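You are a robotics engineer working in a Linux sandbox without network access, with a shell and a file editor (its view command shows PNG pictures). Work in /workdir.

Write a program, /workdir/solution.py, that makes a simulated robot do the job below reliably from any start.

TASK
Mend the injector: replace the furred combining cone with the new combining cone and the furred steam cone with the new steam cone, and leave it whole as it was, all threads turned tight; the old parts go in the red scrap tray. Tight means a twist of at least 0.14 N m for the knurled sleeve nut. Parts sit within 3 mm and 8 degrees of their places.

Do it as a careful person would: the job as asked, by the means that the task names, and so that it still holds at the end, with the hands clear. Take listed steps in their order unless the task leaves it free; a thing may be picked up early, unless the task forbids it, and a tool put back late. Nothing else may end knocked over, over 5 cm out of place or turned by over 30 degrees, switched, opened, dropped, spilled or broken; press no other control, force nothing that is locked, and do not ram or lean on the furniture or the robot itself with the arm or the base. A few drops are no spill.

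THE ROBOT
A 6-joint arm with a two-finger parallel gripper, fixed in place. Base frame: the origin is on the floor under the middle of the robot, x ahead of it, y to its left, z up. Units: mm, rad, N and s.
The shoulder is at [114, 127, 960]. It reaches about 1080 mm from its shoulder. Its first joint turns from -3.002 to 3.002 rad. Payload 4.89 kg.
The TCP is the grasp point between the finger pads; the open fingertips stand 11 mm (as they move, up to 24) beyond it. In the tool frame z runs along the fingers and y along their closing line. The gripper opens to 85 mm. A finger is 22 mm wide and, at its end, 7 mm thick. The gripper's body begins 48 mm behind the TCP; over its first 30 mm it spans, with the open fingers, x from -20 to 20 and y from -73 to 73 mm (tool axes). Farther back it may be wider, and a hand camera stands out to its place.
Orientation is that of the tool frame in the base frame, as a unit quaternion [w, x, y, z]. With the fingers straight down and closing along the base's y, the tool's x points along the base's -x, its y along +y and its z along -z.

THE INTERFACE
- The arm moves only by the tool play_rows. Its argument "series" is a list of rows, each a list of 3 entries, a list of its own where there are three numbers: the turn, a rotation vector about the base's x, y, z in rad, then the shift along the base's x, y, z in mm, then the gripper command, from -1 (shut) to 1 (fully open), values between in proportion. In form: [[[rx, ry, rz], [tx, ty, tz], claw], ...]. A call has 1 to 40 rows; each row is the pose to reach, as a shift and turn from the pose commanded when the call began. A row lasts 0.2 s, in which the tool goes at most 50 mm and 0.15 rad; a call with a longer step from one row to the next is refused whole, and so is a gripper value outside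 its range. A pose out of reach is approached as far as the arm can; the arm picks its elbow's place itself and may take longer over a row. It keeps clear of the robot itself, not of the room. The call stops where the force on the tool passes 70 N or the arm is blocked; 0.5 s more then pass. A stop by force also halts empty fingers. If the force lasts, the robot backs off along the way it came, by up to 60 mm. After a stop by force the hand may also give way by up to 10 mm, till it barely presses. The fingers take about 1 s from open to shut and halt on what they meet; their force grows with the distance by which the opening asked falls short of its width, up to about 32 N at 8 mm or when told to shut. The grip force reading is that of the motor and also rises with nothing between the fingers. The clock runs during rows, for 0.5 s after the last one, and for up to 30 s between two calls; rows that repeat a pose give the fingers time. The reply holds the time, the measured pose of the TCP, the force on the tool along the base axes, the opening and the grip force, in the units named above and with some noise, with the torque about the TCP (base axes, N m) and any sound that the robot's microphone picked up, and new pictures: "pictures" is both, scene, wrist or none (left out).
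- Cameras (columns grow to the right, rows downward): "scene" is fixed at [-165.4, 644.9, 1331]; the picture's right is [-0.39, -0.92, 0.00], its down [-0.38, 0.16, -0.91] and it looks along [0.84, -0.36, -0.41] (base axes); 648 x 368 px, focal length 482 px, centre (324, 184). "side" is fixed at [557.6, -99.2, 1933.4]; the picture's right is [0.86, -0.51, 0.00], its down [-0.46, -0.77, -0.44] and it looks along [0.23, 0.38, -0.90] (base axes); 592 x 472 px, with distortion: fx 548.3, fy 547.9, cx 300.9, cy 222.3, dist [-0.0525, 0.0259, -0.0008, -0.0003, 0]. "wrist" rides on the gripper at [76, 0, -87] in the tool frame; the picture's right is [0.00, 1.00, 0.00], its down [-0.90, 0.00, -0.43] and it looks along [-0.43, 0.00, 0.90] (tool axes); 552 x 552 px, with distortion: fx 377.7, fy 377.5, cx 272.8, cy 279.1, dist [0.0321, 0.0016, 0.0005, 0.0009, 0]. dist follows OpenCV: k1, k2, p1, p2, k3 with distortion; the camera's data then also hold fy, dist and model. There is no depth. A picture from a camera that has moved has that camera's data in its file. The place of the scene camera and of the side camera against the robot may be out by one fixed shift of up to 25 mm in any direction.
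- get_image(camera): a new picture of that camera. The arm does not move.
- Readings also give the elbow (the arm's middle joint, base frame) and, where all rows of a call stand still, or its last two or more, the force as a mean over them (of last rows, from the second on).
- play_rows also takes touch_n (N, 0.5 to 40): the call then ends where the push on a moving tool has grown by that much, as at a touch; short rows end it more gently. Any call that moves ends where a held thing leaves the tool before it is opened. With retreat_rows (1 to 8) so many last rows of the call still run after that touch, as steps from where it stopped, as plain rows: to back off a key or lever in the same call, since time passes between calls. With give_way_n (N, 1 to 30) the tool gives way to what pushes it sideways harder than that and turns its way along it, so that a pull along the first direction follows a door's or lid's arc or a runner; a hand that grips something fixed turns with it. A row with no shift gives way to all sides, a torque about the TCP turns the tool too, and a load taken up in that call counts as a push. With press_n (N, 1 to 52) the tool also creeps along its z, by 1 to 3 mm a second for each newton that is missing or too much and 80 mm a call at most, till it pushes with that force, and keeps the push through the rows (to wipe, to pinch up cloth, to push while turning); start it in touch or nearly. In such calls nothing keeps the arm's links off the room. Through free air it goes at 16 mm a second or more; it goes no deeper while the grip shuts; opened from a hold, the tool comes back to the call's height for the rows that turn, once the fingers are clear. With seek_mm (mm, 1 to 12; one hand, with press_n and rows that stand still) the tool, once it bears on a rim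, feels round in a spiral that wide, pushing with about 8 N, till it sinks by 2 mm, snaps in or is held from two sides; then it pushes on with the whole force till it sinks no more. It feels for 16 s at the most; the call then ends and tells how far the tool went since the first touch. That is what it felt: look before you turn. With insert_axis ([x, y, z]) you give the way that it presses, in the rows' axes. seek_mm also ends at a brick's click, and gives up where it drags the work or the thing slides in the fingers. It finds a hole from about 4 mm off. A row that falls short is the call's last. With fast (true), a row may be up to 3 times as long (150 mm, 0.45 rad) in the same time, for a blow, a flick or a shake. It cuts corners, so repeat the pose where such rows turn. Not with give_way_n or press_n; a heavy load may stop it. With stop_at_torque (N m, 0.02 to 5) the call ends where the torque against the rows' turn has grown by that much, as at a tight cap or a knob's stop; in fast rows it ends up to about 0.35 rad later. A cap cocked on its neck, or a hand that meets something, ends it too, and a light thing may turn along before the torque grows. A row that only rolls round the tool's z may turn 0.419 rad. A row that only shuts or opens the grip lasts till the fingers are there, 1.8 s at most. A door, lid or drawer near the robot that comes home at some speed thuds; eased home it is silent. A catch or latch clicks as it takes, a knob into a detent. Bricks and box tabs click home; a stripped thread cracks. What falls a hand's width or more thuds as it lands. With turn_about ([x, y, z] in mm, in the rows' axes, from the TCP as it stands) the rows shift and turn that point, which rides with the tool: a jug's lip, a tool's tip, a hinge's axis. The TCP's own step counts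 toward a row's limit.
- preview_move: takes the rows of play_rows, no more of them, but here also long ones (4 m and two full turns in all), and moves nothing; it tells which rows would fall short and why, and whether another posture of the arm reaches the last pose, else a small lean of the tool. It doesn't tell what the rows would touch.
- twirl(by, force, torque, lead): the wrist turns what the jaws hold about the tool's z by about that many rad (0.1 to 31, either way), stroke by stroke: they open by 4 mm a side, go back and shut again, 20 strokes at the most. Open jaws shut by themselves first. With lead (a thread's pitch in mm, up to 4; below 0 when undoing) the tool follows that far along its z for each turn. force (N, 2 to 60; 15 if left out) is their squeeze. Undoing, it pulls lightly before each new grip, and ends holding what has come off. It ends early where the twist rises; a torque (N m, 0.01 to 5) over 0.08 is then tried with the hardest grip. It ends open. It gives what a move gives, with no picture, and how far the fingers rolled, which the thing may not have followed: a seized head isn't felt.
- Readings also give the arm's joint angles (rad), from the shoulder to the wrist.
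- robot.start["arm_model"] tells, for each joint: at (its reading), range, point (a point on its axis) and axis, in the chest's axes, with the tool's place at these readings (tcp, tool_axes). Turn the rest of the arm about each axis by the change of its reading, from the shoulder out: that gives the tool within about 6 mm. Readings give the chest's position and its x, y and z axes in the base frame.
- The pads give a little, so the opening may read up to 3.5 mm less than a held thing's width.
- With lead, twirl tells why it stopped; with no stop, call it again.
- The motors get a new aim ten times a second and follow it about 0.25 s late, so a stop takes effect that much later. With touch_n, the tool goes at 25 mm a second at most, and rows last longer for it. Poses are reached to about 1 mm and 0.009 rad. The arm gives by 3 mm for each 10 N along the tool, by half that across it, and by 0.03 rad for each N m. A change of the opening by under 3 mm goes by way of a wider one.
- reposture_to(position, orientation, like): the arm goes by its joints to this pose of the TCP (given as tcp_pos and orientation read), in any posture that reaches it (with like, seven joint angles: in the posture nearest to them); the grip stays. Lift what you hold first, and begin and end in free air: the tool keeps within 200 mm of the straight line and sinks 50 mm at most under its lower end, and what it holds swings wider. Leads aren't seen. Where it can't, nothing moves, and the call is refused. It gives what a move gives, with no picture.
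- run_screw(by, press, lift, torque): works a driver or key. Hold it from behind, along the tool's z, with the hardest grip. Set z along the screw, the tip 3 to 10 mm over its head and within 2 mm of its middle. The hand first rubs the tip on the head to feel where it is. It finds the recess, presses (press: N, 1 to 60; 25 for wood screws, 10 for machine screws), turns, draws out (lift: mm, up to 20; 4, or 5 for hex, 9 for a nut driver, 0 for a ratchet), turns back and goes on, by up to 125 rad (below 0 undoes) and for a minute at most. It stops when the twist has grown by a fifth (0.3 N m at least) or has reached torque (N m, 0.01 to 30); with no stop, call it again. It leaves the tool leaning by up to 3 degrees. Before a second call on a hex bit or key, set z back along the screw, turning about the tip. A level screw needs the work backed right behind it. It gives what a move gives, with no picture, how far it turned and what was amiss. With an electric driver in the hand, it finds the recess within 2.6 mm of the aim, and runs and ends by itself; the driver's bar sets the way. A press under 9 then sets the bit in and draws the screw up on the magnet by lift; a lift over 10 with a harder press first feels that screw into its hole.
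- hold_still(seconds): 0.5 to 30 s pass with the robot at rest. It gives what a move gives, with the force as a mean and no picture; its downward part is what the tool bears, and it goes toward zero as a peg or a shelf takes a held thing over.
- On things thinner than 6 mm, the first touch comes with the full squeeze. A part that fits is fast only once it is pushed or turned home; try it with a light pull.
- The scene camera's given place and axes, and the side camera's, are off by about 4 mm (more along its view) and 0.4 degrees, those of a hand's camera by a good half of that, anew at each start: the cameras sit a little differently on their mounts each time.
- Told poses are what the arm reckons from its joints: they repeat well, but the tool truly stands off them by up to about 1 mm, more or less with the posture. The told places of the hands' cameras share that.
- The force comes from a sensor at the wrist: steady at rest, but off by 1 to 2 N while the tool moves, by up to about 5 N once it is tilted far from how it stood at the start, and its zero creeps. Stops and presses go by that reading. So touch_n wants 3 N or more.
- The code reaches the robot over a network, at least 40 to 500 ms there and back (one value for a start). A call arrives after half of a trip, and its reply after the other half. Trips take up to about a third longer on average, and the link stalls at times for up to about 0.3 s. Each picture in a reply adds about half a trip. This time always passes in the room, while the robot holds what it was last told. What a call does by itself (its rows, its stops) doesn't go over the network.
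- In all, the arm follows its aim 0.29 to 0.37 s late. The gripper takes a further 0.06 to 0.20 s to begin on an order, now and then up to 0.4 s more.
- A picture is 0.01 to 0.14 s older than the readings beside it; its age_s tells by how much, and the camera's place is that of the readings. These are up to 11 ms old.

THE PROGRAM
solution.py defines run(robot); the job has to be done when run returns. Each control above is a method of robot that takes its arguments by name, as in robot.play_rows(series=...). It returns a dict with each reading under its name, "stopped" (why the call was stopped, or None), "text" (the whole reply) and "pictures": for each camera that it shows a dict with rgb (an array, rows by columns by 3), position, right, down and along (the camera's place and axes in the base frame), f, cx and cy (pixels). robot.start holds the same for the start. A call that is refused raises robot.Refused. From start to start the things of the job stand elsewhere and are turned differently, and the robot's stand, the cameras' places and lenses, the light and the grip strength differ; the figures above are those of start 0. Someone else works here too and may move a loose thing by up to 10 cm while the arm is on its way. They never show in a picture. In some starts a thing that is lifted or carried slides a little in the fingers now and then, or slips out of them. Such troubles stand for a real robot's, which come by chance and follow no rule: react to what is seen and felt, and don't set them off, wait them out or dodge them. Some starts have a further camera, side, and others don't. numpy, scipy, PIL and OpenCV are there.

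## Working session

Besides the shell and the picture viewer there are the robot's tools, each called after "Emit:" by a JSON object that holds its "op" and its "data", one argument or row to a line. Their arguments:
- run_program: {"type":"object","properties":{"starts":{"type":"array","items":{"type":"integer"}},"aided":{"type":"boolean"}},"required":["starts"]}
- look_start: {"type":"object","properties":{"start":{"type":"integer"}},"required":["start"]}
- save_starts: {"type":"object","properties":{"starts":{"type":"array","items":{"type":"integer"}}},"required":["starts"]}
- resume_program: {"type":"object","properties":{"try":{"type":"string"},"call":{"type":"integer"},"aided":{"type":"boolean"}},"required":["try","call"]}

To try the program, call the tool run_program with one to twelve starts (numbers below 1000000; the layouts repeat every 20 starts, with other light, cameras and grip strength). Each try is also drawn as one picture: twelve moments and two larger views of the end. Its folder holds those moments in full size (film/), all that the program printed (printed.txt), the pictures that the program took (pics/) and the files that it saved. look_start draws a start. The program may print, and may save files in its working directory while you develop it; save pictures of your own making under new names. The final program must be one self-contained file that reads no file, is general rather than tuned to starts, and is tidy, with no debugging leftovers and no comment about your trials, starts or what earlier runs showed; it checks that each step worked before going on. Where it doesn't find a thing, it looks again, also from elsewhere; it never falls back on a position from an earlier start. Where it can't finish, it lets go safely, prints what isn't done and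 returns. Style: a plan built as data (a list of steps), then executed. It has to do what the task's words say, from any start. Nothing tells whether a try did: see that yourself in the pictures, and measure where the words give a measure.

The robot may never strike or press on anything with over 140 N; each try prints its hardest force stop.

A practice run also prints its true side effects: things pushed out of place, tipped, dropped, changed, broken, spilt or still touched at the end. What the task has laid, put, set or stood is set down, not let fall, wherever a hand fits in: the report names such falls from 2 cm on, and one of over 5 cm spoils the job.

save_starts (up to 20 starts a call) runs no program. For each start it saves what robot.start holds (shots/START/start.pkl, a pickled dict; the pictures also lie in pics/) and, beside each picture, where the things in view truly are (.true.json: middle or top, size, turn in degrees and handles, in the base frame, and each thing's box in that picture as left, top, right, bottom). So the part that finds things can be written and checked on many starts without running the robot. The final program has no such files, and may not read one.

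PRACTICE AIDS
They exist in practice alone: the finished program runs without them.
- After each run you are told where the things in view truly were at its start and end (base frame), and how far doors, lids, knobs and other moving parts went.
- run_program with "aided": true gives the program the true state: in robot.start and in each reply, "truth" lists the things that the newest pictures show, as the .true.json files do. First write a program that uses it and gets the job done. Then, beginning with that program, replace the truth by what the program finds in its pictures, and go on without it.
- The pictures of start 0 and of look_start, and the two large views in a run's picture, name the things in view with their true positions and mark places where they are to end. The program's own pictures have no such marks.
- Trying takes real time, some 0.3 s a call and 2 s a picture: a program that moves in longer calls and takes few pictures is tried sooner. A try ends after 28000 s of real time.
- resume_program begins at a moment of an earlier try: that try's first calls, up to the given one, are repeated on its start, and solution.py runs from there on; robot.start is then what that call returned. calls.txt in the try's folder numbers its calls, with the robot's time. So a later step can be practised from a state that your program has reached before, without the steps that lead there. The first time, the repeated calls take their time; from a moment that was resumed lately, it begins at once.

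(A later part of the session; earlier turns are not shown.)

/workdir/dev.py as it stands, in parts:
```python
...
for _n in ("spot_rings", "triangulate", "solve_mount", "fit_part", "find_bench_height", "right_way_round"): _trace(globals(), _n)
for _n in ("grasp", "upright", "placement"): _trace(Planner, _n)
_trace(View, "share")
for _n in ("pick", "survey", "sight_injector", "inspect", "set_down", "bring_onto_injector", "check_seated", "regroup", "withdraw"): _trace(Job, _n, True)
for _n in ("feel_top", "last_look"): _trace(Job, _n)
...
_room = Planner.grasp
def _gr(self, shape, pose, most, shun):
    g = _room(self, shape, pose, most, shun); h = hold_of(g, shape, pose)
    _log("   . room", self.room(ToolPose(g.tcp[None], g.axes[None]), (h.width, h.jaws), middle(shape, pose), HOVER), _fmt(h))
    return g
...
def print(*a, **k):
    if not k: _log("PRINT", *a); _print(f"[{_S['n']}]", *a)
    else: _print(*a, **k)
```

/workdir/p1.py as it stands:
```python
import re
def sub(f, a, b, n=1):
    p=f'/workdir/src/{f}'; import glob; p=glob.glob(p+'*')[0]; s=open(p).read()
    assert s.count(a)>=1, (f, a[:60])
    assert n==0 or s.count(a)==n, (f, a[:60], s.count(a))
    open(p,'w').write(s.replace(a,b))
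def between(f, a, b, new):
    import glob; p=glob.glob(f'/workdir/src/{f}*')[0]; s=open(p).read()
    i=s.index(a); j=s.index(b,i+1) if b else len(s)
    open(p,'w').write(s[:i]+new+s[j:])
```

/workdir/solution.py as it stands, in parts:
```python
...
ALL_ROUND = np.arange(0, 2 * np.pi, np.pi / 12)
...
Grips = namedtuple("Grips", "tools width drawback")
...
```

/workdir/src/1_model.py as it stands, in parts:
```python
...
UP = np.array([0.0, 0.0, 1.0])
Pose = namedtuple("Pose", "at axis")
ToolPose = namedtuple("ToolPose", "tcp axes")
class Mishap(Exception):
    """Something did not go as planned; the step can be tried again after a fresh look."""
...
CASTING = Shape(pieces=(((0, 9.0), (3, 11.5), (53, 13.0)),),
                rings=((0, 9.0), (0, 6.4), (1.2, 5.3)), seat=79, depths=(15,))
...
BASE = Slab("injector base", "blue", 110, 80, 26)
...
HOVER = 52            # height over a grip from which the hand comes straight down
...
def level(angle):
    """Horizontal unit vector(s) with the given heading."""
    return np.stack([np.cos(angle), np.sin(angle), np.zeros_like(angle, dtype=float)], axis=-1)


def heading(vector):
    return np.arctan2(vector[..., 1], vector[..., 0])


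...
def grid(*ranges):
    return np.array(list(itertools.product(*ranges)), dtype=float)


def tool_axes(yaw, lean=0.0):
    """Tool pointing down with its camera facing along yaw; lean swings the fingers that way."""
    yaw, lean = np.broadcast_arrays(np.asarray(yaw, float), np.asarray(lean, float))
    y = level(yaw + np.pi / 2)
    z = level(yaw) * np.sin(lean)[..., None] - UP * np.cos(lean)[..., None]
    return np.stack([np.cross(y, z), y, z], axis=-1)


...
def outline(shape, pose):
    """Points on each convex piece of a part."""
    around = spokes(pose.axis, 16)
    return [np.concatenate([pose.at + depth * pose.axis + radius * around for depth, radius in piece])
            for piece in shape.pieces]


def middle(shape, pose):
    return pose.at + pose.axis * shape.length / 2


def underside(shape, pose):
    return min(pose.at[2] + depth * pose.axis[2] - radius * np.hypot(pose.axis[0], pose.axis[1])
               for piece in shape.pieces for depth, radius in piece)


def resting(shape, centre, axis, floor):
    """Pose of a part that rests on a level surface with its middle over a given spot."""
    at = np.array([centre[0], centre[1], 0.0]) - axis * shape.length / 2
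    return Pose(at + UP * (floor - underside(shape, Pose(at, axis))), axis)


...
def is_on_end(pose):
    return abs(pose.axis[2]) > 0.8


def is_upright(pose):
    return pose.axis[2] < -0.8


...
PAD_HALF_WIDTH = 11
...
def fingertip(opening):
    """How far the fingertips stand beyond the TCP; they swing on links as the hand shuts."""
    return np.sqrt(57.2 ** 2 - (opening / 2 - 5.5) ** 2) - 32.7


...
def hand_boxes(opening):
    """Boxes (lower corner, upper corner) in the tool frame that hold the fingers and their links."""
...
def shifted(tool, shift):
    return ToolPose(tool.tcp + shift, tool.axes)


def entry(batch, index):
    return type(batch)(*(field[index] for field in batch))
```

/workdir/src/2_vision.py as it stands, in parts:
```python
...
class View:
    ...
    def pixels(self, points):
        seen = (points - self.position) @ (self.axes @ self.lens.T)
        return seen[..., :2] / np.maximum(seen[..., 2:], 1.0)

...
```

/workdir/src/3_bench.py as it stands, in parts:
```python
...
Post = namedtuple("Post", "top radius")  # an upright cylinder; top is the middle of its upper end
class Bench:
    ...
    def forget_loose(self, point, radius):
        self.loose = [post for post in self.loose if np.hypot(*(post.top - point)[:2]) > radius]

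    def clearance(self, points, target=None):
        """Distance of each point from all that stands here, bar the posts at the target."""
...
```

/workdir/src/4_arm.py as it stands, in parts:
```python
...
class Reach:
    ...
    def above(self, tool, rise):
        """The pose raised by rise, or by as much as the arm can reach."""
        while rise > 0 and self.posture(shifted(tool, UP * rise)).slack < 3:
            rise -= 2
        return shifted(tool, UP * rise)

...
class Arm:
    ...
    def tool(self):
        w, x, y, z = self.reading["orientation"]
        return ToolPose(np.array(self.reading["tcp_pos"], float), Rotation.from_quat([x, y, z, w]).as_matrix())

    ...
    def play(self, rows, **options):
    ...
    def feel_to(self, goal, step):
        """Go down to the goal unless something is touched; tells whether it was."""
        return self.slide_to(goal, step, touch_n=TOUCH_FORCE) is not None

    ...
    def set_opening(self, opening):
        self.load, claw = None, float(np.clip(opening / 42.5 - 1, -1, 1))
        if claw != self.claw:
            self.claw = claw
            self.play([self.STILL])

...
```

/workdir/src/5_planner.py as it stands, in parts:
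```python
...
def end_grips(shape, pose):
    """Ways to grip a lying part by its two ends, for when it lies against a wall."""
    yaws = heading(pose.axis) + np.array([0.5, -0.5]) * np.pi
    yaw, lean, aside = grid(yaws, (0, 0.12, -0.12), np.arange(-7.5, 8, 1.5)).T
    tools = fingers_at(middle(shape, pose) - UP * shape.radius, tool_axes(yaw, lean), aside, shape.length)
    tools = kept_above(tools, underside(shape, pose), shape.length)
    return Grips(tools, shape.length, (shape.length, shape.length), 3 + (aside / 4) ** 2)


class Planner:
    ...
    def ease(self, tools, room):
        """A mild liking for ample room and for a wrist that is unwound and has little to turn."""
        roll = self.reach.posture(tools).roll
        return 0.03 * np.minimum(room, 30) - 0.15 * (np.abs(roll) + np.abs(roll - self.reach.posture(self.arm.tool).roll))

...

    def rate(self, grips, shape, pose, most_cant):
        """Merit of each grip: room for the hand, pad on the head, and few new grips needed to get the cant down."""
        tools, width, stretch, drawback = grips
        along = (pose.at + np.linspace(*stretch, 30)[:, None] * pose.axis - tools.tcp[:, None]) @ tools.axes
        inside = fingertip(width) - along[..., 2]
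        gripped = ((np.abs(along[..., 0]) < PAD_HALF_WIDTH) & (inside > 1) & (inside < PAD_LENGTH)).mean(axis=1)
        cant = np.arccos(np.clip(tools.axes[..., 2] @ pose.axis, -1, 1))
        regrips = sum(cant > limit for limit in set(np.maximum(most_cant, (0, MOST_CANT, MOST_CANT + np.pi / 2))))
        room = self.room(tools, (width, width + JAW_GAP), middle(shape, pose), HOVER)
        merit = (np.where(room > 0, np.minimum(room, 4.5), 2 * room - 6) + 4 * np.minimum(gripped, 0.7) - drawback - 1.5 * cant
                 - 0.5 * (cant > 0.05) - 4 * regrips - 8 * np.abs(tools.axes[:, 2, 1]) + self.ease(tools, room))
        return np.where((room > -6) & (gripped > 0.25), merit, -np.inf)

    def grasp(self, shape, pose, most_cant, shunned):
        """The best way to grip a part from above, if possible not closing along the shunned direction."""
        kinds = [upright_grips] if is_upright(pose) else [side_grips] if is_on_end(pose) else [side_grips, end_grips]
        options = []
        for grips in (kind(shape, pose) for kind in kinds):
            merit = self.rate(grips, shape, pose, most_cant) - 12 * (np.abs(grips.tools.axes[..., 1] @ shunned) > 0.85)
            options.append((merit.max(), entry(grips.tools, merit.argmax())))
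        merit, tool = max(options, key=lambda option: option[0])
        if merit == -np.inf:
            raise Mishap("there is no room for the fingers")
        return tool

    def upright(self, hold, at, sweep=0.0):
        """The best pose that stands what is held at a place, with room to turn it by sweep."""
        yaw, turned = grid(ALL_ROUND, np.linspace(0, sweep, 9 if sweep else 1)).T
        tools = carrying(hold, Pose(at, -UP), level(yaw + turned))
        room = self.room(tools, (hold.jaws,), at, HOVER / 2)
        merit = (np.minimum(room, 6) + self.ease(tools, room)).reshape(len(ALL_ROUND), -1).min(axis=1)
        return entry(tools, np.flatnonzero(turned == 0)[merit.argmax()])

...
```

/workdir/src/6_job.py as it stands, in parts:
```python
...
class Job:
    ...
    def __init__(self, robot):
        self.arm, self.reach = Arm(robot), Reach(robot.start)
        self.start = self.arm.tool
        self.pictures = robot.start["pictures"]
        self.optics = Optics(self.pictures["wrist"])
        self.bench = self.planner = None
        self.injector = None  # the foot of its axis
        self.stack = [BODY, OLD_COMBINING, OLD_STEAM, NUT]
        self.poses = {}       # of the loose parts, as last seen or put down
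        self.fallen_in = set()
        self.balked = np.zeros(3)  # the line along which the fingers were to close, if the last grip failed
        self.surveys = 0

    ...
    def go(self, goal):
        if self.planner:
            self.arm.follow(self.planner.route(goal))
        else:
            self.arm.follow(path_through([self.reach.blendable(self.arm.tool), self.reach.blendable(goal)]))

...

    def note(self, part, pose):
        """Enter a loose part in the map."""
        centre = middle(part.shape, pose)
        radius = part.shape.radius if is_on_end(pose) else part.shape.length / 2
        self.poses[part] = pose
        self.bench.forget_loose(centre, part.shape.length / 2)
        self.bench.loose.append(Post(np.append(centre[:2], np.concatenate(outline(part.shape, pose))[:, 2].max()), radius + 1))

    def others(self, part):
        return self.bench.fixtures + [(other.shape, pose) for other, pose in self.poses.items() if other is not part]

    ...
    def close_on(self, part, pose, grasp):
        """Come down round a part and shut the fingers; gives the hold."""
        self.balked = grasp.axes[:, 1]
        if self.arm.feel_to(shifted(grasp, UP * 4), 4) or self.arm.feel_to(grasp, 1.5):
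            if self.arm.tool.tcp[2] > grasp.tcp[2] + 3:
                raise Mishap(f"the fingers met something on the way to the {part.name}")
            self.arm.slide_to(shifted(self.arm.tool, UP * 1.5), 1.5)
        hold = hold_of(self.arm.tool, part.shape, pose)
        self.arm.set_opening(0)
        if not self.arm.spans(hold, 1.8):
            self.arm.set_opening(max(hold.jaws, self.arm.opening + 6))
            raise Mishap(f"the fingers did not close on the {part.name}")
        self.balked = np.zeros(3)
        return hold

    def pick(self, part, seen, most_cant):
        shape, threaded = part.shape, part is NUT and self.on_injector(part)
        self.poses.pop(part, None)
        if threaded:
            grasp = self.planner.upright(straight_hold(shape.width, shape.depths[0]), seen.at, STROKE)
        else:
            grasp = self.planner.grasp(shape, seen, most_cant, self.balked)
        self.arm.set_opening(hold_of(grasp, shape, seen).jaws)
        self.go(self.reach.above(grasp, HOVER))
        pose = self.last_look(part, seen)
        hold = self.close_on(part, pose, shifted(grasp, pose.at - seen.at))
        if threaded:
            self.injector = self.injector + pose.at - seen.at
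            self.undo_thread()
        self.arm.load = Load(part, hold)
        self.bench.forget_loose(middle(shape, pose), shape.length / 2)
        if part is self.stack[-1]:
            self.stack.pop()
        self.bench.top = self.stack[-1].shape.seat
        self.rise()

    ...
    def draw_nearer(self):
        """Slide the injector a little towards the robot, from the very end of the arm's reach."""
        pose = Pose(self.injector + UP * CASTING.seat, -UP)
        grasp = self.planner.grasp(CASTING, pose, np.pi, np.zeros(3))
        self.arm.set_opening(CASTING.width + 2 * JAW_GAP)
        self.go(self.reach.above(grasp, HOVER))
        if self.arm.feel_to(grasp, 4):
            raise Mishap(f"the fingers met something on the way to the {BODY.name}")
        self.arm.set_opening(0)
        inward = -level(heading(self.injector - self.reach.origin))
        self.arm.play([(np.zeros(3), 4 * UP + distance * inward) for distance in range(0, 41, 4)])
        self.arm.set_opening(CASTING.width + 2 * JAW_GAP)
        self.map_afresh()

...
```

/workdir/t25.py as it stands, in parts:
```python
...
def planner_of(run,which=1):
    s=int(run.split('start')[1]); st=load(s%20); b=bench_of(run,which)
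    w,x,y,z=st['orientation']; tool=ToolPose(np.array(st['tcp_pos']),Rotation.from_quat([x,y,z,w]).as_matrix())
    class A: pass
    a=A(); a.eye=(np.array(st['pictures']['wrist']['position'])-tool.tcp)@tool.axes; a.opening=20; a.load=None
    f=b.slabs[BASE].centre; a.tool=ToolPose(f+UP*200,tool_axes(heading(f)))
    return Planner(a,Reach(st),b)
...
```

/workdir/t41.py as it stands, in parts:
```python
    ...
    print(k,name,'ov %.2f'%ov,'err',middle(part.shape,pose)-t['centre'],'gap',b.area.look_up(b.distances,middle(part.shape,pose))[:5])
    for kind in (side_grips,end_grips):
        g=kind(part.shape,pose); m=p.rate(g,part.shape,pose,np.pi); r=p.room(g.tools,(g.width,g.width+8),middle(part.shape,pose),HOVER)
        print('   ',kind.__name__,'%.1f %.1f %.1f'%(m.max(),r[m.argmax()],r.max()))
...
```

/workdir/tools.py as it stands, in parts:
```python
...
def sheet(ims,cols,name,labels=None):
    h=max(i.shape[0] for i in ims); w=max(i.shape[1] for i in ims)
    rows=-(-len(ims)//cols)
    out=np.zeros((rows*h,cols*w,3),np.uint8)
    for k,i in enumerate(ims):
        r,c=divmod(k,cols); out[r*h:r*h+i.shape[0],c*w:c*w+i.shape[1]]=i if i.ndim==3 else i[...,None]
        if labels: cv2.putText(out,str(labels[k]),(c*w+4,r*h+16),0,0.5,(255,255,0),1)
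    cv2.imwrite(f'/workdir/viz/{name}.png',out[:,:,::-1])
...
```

```bash
cd /workdir && cat > t46.py <<'E'
import re,os
for run in sorted(os.listdir('runs')):
    p=f'runs/{run}/log.txt'
    if not os.path.exists(p) or not 15<=int(run[:3])<=20: continue
    L=open(p).read().split('\n'); inj=False
    for i,l in enumerate(L):
        if 'INJECTED' in l: inj=True
        if l.startswith('PRINT') and 'slipped' in l:
            prev=[x for x in L[max(0,i-6):i] if re.match(r'\d+ t',x)]
            z=re.search(r'<\[(.*?)\]',prev[-1])[1]
            ctx=[x for x in L[:i] if x.startswith(('== ','   . carry'))][-1][:14]
            room=next((x for x in L[i:] if x.startswith('   . room')),'')[10:22]
            nxt=next((x for x in L[i+1:] if x.startswith(('PRINT','#####'))),'')
            print(run,'INJ' if inj else 'nat',re.search('the ([a-z ]+) slipped',l.split(':')[1])[1],'|',ctx,z,'|',room,'|',nxt.split(':')[-1][:40] if nxt.startswith('PRINT') else 'ok'); inj=False
E
python3 t46.py | cut -c1-170
```

```text
015_start14 nat sleeve nut | == pick (, sle  564.7  558.2 1024.  |  |  screw the sleeve nut on tight; take the
015_start5 nat new combining cone | == inspect (,  582.2 710.4 938.8 | [4.5] Hold([ |  the held thing left the tool; the comma
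015_start5 nat new combining cone | == set_down (,  544.3  624.9 1040.9 | [4.5] Hold([ |  the fingers did not close on the new co
017_start15 INJ new combining cone | == pick (, new  756.   317.  1040.2 | [18.2] Hold( | ok
017_start15 INJ sleeve nut | == pick (, sle  700.3  489.6 1041.5 |  |  the sleeve nut was not found
017_start16 INJ sleeve nut | == set_down (,  563.7  558.8 1038.9 | [13.76] Hold | ok
017_start16 nat new combining cone | == pick (, new  582.8  425.7 1040.9 | [4.5] Hold([ | ok
017_start16 INJ new steam cone | == pick (, new 622.2 372.4 968.4 | [8.74] Hold( | ok
017_start18 INJ sleeve nut | == set_down (,  561.3  603.1 1040.  |  |  the sleeve nut was not found
017_start19 INJ sleeve nut | == set_down (, 645.7 581.4 985.  |  |  the sleeve nut was not found
017_start26 INJ new steam cone | == pick (, new  729.6  472.8 1040.6 | [8.99] Hold( | ok
017_start26 INJ sleeve nut | == pick (, sle  565.8  502.1 1100.  |  |  the sleeve nut was not found
017_start30 INJ furred steam cone | == pick (, fur  509.1  661.3 1053.7 | [-3.3] Hold( |  the furred steam cone is no longer wher
017_start33 INJ sleeve nut | == set_down (,  673.7  505.3 1040.  | [13.76] Hold |  the sleeve nut is no longer where it wa
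017_start33 nat furred combining cone | == pick (, fur  665.6  570.  1017.4 | [31.82] Hold | ok
017_start33 INJ new combining cone | == pick (, new  635.7  544.  1073.5 | [5.38] Hold( |  the new combining cone was not found
017_start51 INJ furred steam cone | == pick (, fur  477.8  780.5 1058.7 | [8.14] Hold( | ok
017_start51 INJ sleeve nut | == pick (, sle  557.   623.7 1039.1 | [27.54] Hold |  the sleeve nut does not go on
018_start21 nat furred combining cone | == pick (, fur  674.1  556.4 1017.  | [33.97] Hold | ok
018_start22 nat sleeve nut | == pick (, sle 750.9 485.7 946.2 | [6.75] Hold( | ok
018_start28 nat furred steam cone |    . carry row 424.8 740.6 952.6 | [-1.72] Hold | ok
020_start32 nat sleeve nut | == pick (, sle  549.5  622.9 1023.8 | [-3.3] Hold( | PRINT INJECTED DROP sleeve nut scrap tra
020_start32 INJ sleeve nut |    . carry row 455.8 716.  986.1 | [-3.3] Hold( |  the fingers met something on the way to
020_start34 INJ sleeve nut |    . carry row 501.  560.  994.3 | [13.76] Hold | ok
020_start34 INJ new combining cone |    . carry row  408.7  742.5 1000.7 | [3.77] Hold( |  the fingers did not close on the new co
020_start35 INJ furred steam cone |    . carry row 704.2 377.8 960.1 | [-5.43] Hold |  the fingers met something on the way to
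020_start35 INJ new combining cone |    . carry row 601.9 497.4 976.9 | [4.5] Hold([ | ok
020_start36 INJ sleeve nut |    . carry row 480.3 516.  991.6 |  |  the sleeve nut was not found
020_start37 INJ furred steam cone |    . carry row 504.1 614.1 970.  | [3.99] Hold( | ok
020_start37 INJ furred combining cone |    . carry row 863.  359.1 954.6 | [29.37] Hold | ok
020_start38 INJ furred steam cone |    . carry row 674.6 502.5 984.7 | [3.97] Hold( | ok
020_start38 INJ new combining cone |    . carry row 646.  448.3 958.3 | [17.42] Hold | ok
020_start39 INJ sleeve nut |    . carry row 367.5 735.  986.  | [4.8] Hold([ | ok
020_start39 INJ furred steam cone |    . carry row 461.3 639.6 980.7 | [2.23] Hold( | ok
020_start39 nat sleeve nut | == pick (, sle 487.8 604.4 945.2 | [11.09] Hold | ok
020_start40 INJ new combining cone |    . carry row  714.7  495.2 1000.9 | [3.66] Hold( | ok
020_start40 INJ new steam cone |    . carry row 756.8 445.5 956.2 | [-5.43] Hold |  the fingers met something on the way to
```

```bash
cd /workdir && cat > t47.py <<'E'
from off import *
ims=[]
for run,n in (('021_start32',49),('021_start24',216)):
    v=L(run,n); im=np.clip(v.rgb*1.8,0,255).astype(np.uint8); z=3
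    im=cv2.resize(im[300:552,110:440],None,fx=z,fy=z,interpolation=cv2.INTER_CUBIC)
    for low,high in hand_boxes(v.opening)[:3]:
        for x in (high[0],):
            P=np.array([[x,low[1],low[2]],[x,high[1],low[2]],[x,high[1],high[2]],[x,low[1],high[2]]])
            px=(v.pixels(v.tool.tcp+P@v.tool.axes.T)-(110,300))*z+1
            cv2.polylines(im,[px.astype(np.int32)],True,(255,0,0),1)
    ims.append(im); print(v.opening)
sheet(ims[:1],1,'a')
E
python3 t47.py
```

```text
34.8
44.4
```

View /workdir/viz/a.png

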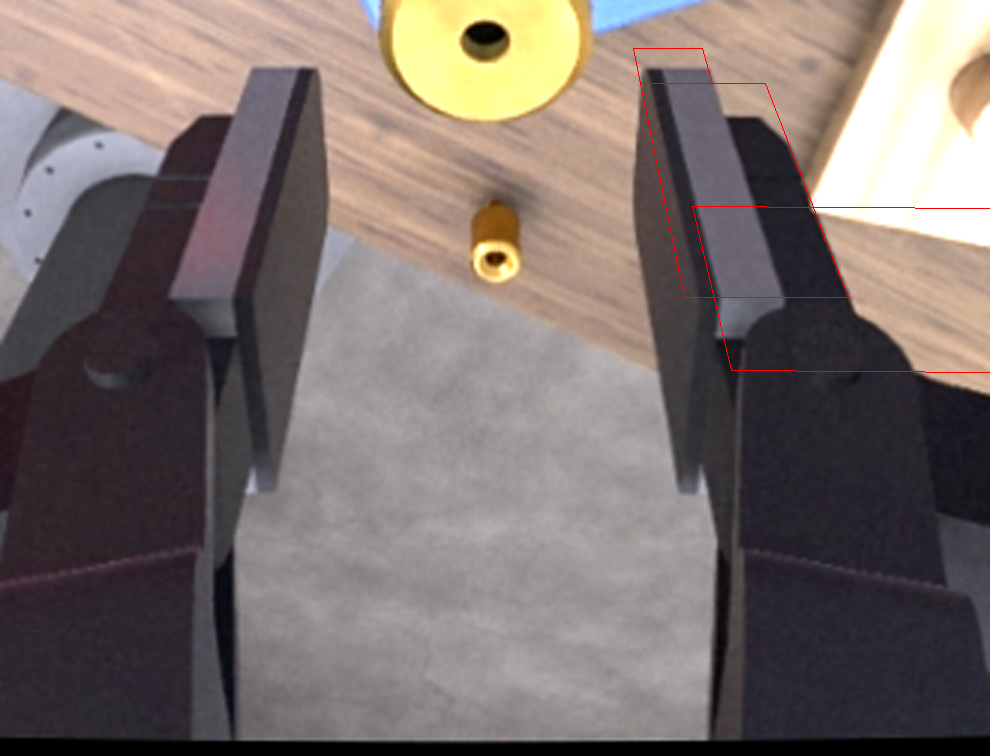

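```bash
cd /workdir && cat > e4.py <<'E'
from p1 import *
sub('1_', '''def resting(''', '''def crest(shape, pose):
    """The point over a part's middle that is level with its top."""
    return np.append(middle(shape, pose)[:2], np.concatenate(outline(shape, pose))[:, 2].max())


def resting(''')
sub('5_', 'yaws = heading(pose.axis) + np.array([0.5, -0.5]) * np.pi', 'yaws = heading(pose.axis) + grid((np.pi / 2, -np.pi / 2), (0, 0.2, -0.2)).sum(axis=1)')
sub('5_', '''    return Grips(tools, shape.length, (shape.length, shape.length), 3 + (aside / 4) ** 2)''',
 '''    drawback = 3 + (aside / 4) ** 2 + 8 * np.abs(np.cos(yaw - heading(pose.axis)))
    return Grips(tools, shape.length, (shape.length, shape.length), drawback)''')
sub('5_', 'def rate(self, grips, shape, pose, most_cant):', 'def rate(self, grips, shape, pose, most_cant, least_room):')
sub('5_', '(room > -6) & (gripped', '(room > least_room) & (gripped')
between('5_', '    def grasp(', '    def upright(', '''    def grasp(self, shape, pose, most_cant, balked=None):
        """The best way to grip a part from above, or None; after a grip that balked, a roomy one across it."""
        kinds = [upright_grips] if is_upright(pose) else [side_grips] if is_on_end(pose) else [side_grips, end_grips]
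        options = []
        for grips in (kind(shape, pose) for kind in kinds):
            merit = self.rate(grips, shape, pose, most_cant, 0 if balked else -6)
            if balked:
                merit -= 8 * (np.abs(grips.tools.axes[..., 1] @ balked.axes[:, 1]) > 0.85)
            options.append((merit.max(), entry(grips.tools, merit.argmax())))
        merit, tool = max(options, key=lambda option: option[0])
        return tool if merit > -np.inf else None

    def stroke(self, shape, pose):
        """Where to put the shut fingertips on a part, and how to draw them, to roll it into the open."""
        yaw, sense, lead = grid(ALL_ROUND, (1, -1), (-7, -4, 0, 4, 8)).T
        ways, centre = level(yaw) * sense[:, None], middle(shape, pose)
        rolled = ways * (lead[:, None] + PAD_HALF_WIDTH - 1.5)
        over_head = crest(shape, pose) - pose.axis * (1, 1, 0) * (shape.length - shape.head) / 2
        starts = ToolPose(over_head - ways * lead[:, None] + UP * fingertip(0), tool_axes(yaw))
        room = np.minimum(*[self.room(shifted(starts, shift - 2 * UP), (0,), centre, HOVER) for shift in (0, 2 * rolled)])
        ends = np.append(centre[:2], underside(shape, pose) + 9) + rolled
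        merit = 5 * np.minimum(room, 1.5) + self.bench.clearance(ends, centre) + lead / 4 + self.ease(starts, room)
        return entry(starts, merit.argmax()), 2 * rolled[merit.argmax()]

''')
sub('6_', "        self.balked = np.zeros(3)  # the line along which the fingers were to close, if the last grip failed\n",
 "        self.balked = None    # the last grip, if it failed\n")
sub('6_', "self.balked = grasp.axes[:, 1]", "self.balked = grasp")
sub('6_', "self.balked = np.zeros(3)", "self.balked = None")
sub('6_', '''            grasp = self.planner.grasp(shape, seen, most_cant, self.balked)
''', '''            grasp = self.planner.grasp(shape, seen, most_cant, self.balked)
        if grasp is None:
            self.roll_clear(shape, seen)
            raise Mishap(f"there was no room for the fingers round the {part.name}")
''')
sub('6_', '''    def pick(''', '''    def roll_clear(self, shape, pose):
        """Roll a part out from a wall under the shut fingertips."""
        self.balked = None
        start, stroke = self.planner.stroke(shape, pose)
        self.arm.set_opening(0)
        self.go(self.reach.above(start, HOVER))
        if not self.arm.feel_to(shifted(start, UP * 4), 4) and self.arm.feel_to(shifted(start, -UP * 6), 1.5):
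            self.arm.play([(np.zeros(3), stroke * share - UP * 1.2) for share in np.linspace(0, 1, 12)])

    def pick(''')
sub('6_', '''        grasp = self.planner.grasp(CASTING, pose, np.pi, np.zeros(3))
''', '''        grasp = self.planner.grasp(CASTING, pose, np.pi)
        if grasp is None:
            raise Mishap("the injector is out of reach")
''')
between('6_', '    def note(', '    def others(', '''    def note(self, part, pose):
        """Enter a loose part in the map."""
        radius = part.shape.radius if is_on_end(pose) else part.shape.length / 2
        self.poses[part] = pose
        self.bench.forget_loose(middle(part.shape, pose), part.shape.length / 2)
        self.bench.loose.append(Post(crest(part.shape, pose), radius + 1))

''')
E
python3 e4.py && python3 - <<'E'
s=open('/workdir/dev.py').read()
s=s.replace('''def _gr(self, shape, pose, most, shun):
    g = _room(self, shape, pose, most, shun); h''','''def _gr(self, shape, pose, most, shun=None):
    g = _room(self, shape, pose, most, shun)
    if g is None: return g
    h''').replace('("grasp", "upright", "placement")','("grasp", "upright", "placement", "stroke")').replace('"check_seated", "regroup"','"check_seated", "roll_clear", "draw_nearer", "regroup"')
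open('/workdir/dev.py','w').write(s)
s=open('/workdir/t41.py').read()
s=s.replace("m=p.rate(g,part.shape,pose,np.pi)","m=p.rate(g,part.shape,pose,np.pi,-6)").replace("    for kind in (side_grips","    b.forget_loose(middle(part.shape,pose),part.shape.length/2); st,sk=p.stroke(part.shape,pose); print('   stroke',st.tcp-crest(part.shape,pose),sk,p.room(ToolPose(st.tcp[None]-2*UP,st.axes[None]),(0,),middle(part.shape,pose),HOVER),'axis',pose.axis)\n    for kind in (side_grips")
open('/workdir/t41.py','w').write(s)
E
python3 t41.py 300 312 343 356 331 333 367 245 226 309 350; python3 - <<'E'
import os; os.chdir('/workdir')
from t25 import *
p=planner_of('021_start38',-1+len([l for l in open('runs/021_start38/log.txt') if '. bench' in l])); b=p.bench; b.top=79
f=b.slabs[BASE].centre; print(f)
for top in (79,107):
    b.top=top; pose=Pose(f+UP*79,-UP); g=p.grasp(CASTING,pose,np.pi); print(g.tcp-f,g.axes[:,2],g.axes[:,1],b.slabs[BASE].yaw,p.room(ToolPose(g.tcp[None],g.axes[None]),(26,42),middle(CASTING,pose),HOVER))
E
```

```text
300 furred combining cone ov 0.93 err [ 0.09 -0.41  0.05] gap [104.68 104.68  14.09  42.87 115.95]
   stroke [-8.75 11.06 24.23] [-2.5   4.33  0.  ] [-4.09] axis [ 0.7  -0.67 -0.26]
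    side_grips -inf -17.3 -10.5
    end_grips -3.0 1.5 1.5
312 new combining cone ov 0.88 err [ 0.18 -0.52  0.05] gap [-20.39  16.19  65.91  79.15 207.  ]
   stroke [-3.09 -1.1  24.23] [9.53 5.5  0.  ] [2.78] axis [ 0.87  0.41 -0.26]
    side_grips -10.4 -2.1 -1.7
    end_grips -19.6 -3.3 -3.0
343 new combining cone ov 0.88 err [ 0.71 -0.1   0.15] gap [-26.98  21.87  86.36 115.41 172.2 ]
   stroke [-5.34 -1.97 24.23] [-2.85 10.63  0.  ] [4.55] axis [ 0.57  0.78 -0.26]
    side_grips -10.6 -2.1 -2.1
    end_grips -13.3 -2.1 -2.1
356 new combining cone ov 0.89 err [0.57 1.   0.18] gap [ -9.89   5.4   86.88 118.38 246.86]
   stroke [-1.37 11.79 24.23] [-17.5  -30.31  -0.  ] [3.3] axis [ 0.72 -0.65 -0.26]
    side_grips -11.0 -2.1 -2.1
    end_grips -6.3 1.5 1.5
331 furred combining cone ov 0.88 err [-1.1   0.46  0.07] gap [136.95 136.95   6.    34.5   52.14]
   stroke [ 6.46 -7.23 24.23] [5. 0. 0.] [-1.5] axis [ 0.07  0.96 -0.26]
    side_grips -inf -74.8 -12.0
    end_grips -6.4 1.5 1.5
333 furred combining cone ov 0.90 err [-1.11  0.54  0.07] gap [128.22 128.22   4.8   34.48  60.  ]
   stroke [ 8.8  -5.14 24.23] [4.83 1.29 0.  ] [-1.5] axis [-0.27  0.93 -0.26]
    side_grips -inf -32.6 -12.0
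    end_grips -17.0 -2.1 -1.5
367 new combining cone ov 0.94 err [ 0.66  1.01 -0.33] gap [-11.99   7.5  206.57 235.91 386.66]
   stroke [-1.81 -6.76 24.23] [-1.29 -4.83 -0.  ] [-1.54] axis [0. 0. 1.]
    side_grips -11.8 -1.5 -1.5
    end_grips -7.4 3.0 3.0
245 furred steam cone ov 0.90 err [ 0.57  0.04 -0.03] gap [160.47 160.47  81.82 114.2    9.89]
   stroke [-4.1  -8.79 24.23] [24.75 24.75  0.  ] [-0.04] axis [-0.44  0.9   0.  ]
    side_grips -19.6 -4.6 0.8
    end_grips -6.1 2.1 2.1
226 sleeve nut ov 0.95 err [-0.91  0.04 -0.31] gap [-23.97  19.77 114.27 140.28 283.89]
   stroke [-4.   -6.93 24.23] [17.5  30.31  0.  ] [3.54] axis [ 0.92 -0.38  0.  ]
    side_grips -11.5 -2.1 -2.1
    end_grips 1.4 4.5 4.5
309 furred steam cone ov 0.93 err [-0.21 -0.34  0.06] gap [-17.38  13.18  84.48  97.08 222.6 ]
   stroke [-2.47  2.47 24.23] [16.45  9.5   0.  ] [1.5] axis [ 0.71 -0.71  0.  ]
    side_grips -10.4 -2.1 -2.1
    end_grips -6.6 1.5 1.5
350 furred steam cone ov 0.85 err [1.15 1.43 0.19] gap [-25.78  21.27 164.57 183.57 325.18]
   stroke [-3.4   4.84 24.23] [ -0. -27.  -0.] [1.5] axis [ 0.97 -0.24  0.  ]
    side_grips -10.3 -2.1 4.5
    end_grips -13.5 -2.1 -2.1
[564.37 741.46 859.67]
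[ 0.    1.85 88.68] [ 0.    0.17 -0.99] [-1.  0.  0.] 1.7126933779683855 [1.5]
[ 0.    1.85 88.68] [ 0.    0.17 -0.99] [-1.  0.  0.] 1.7126933779683855 [1.5]
```

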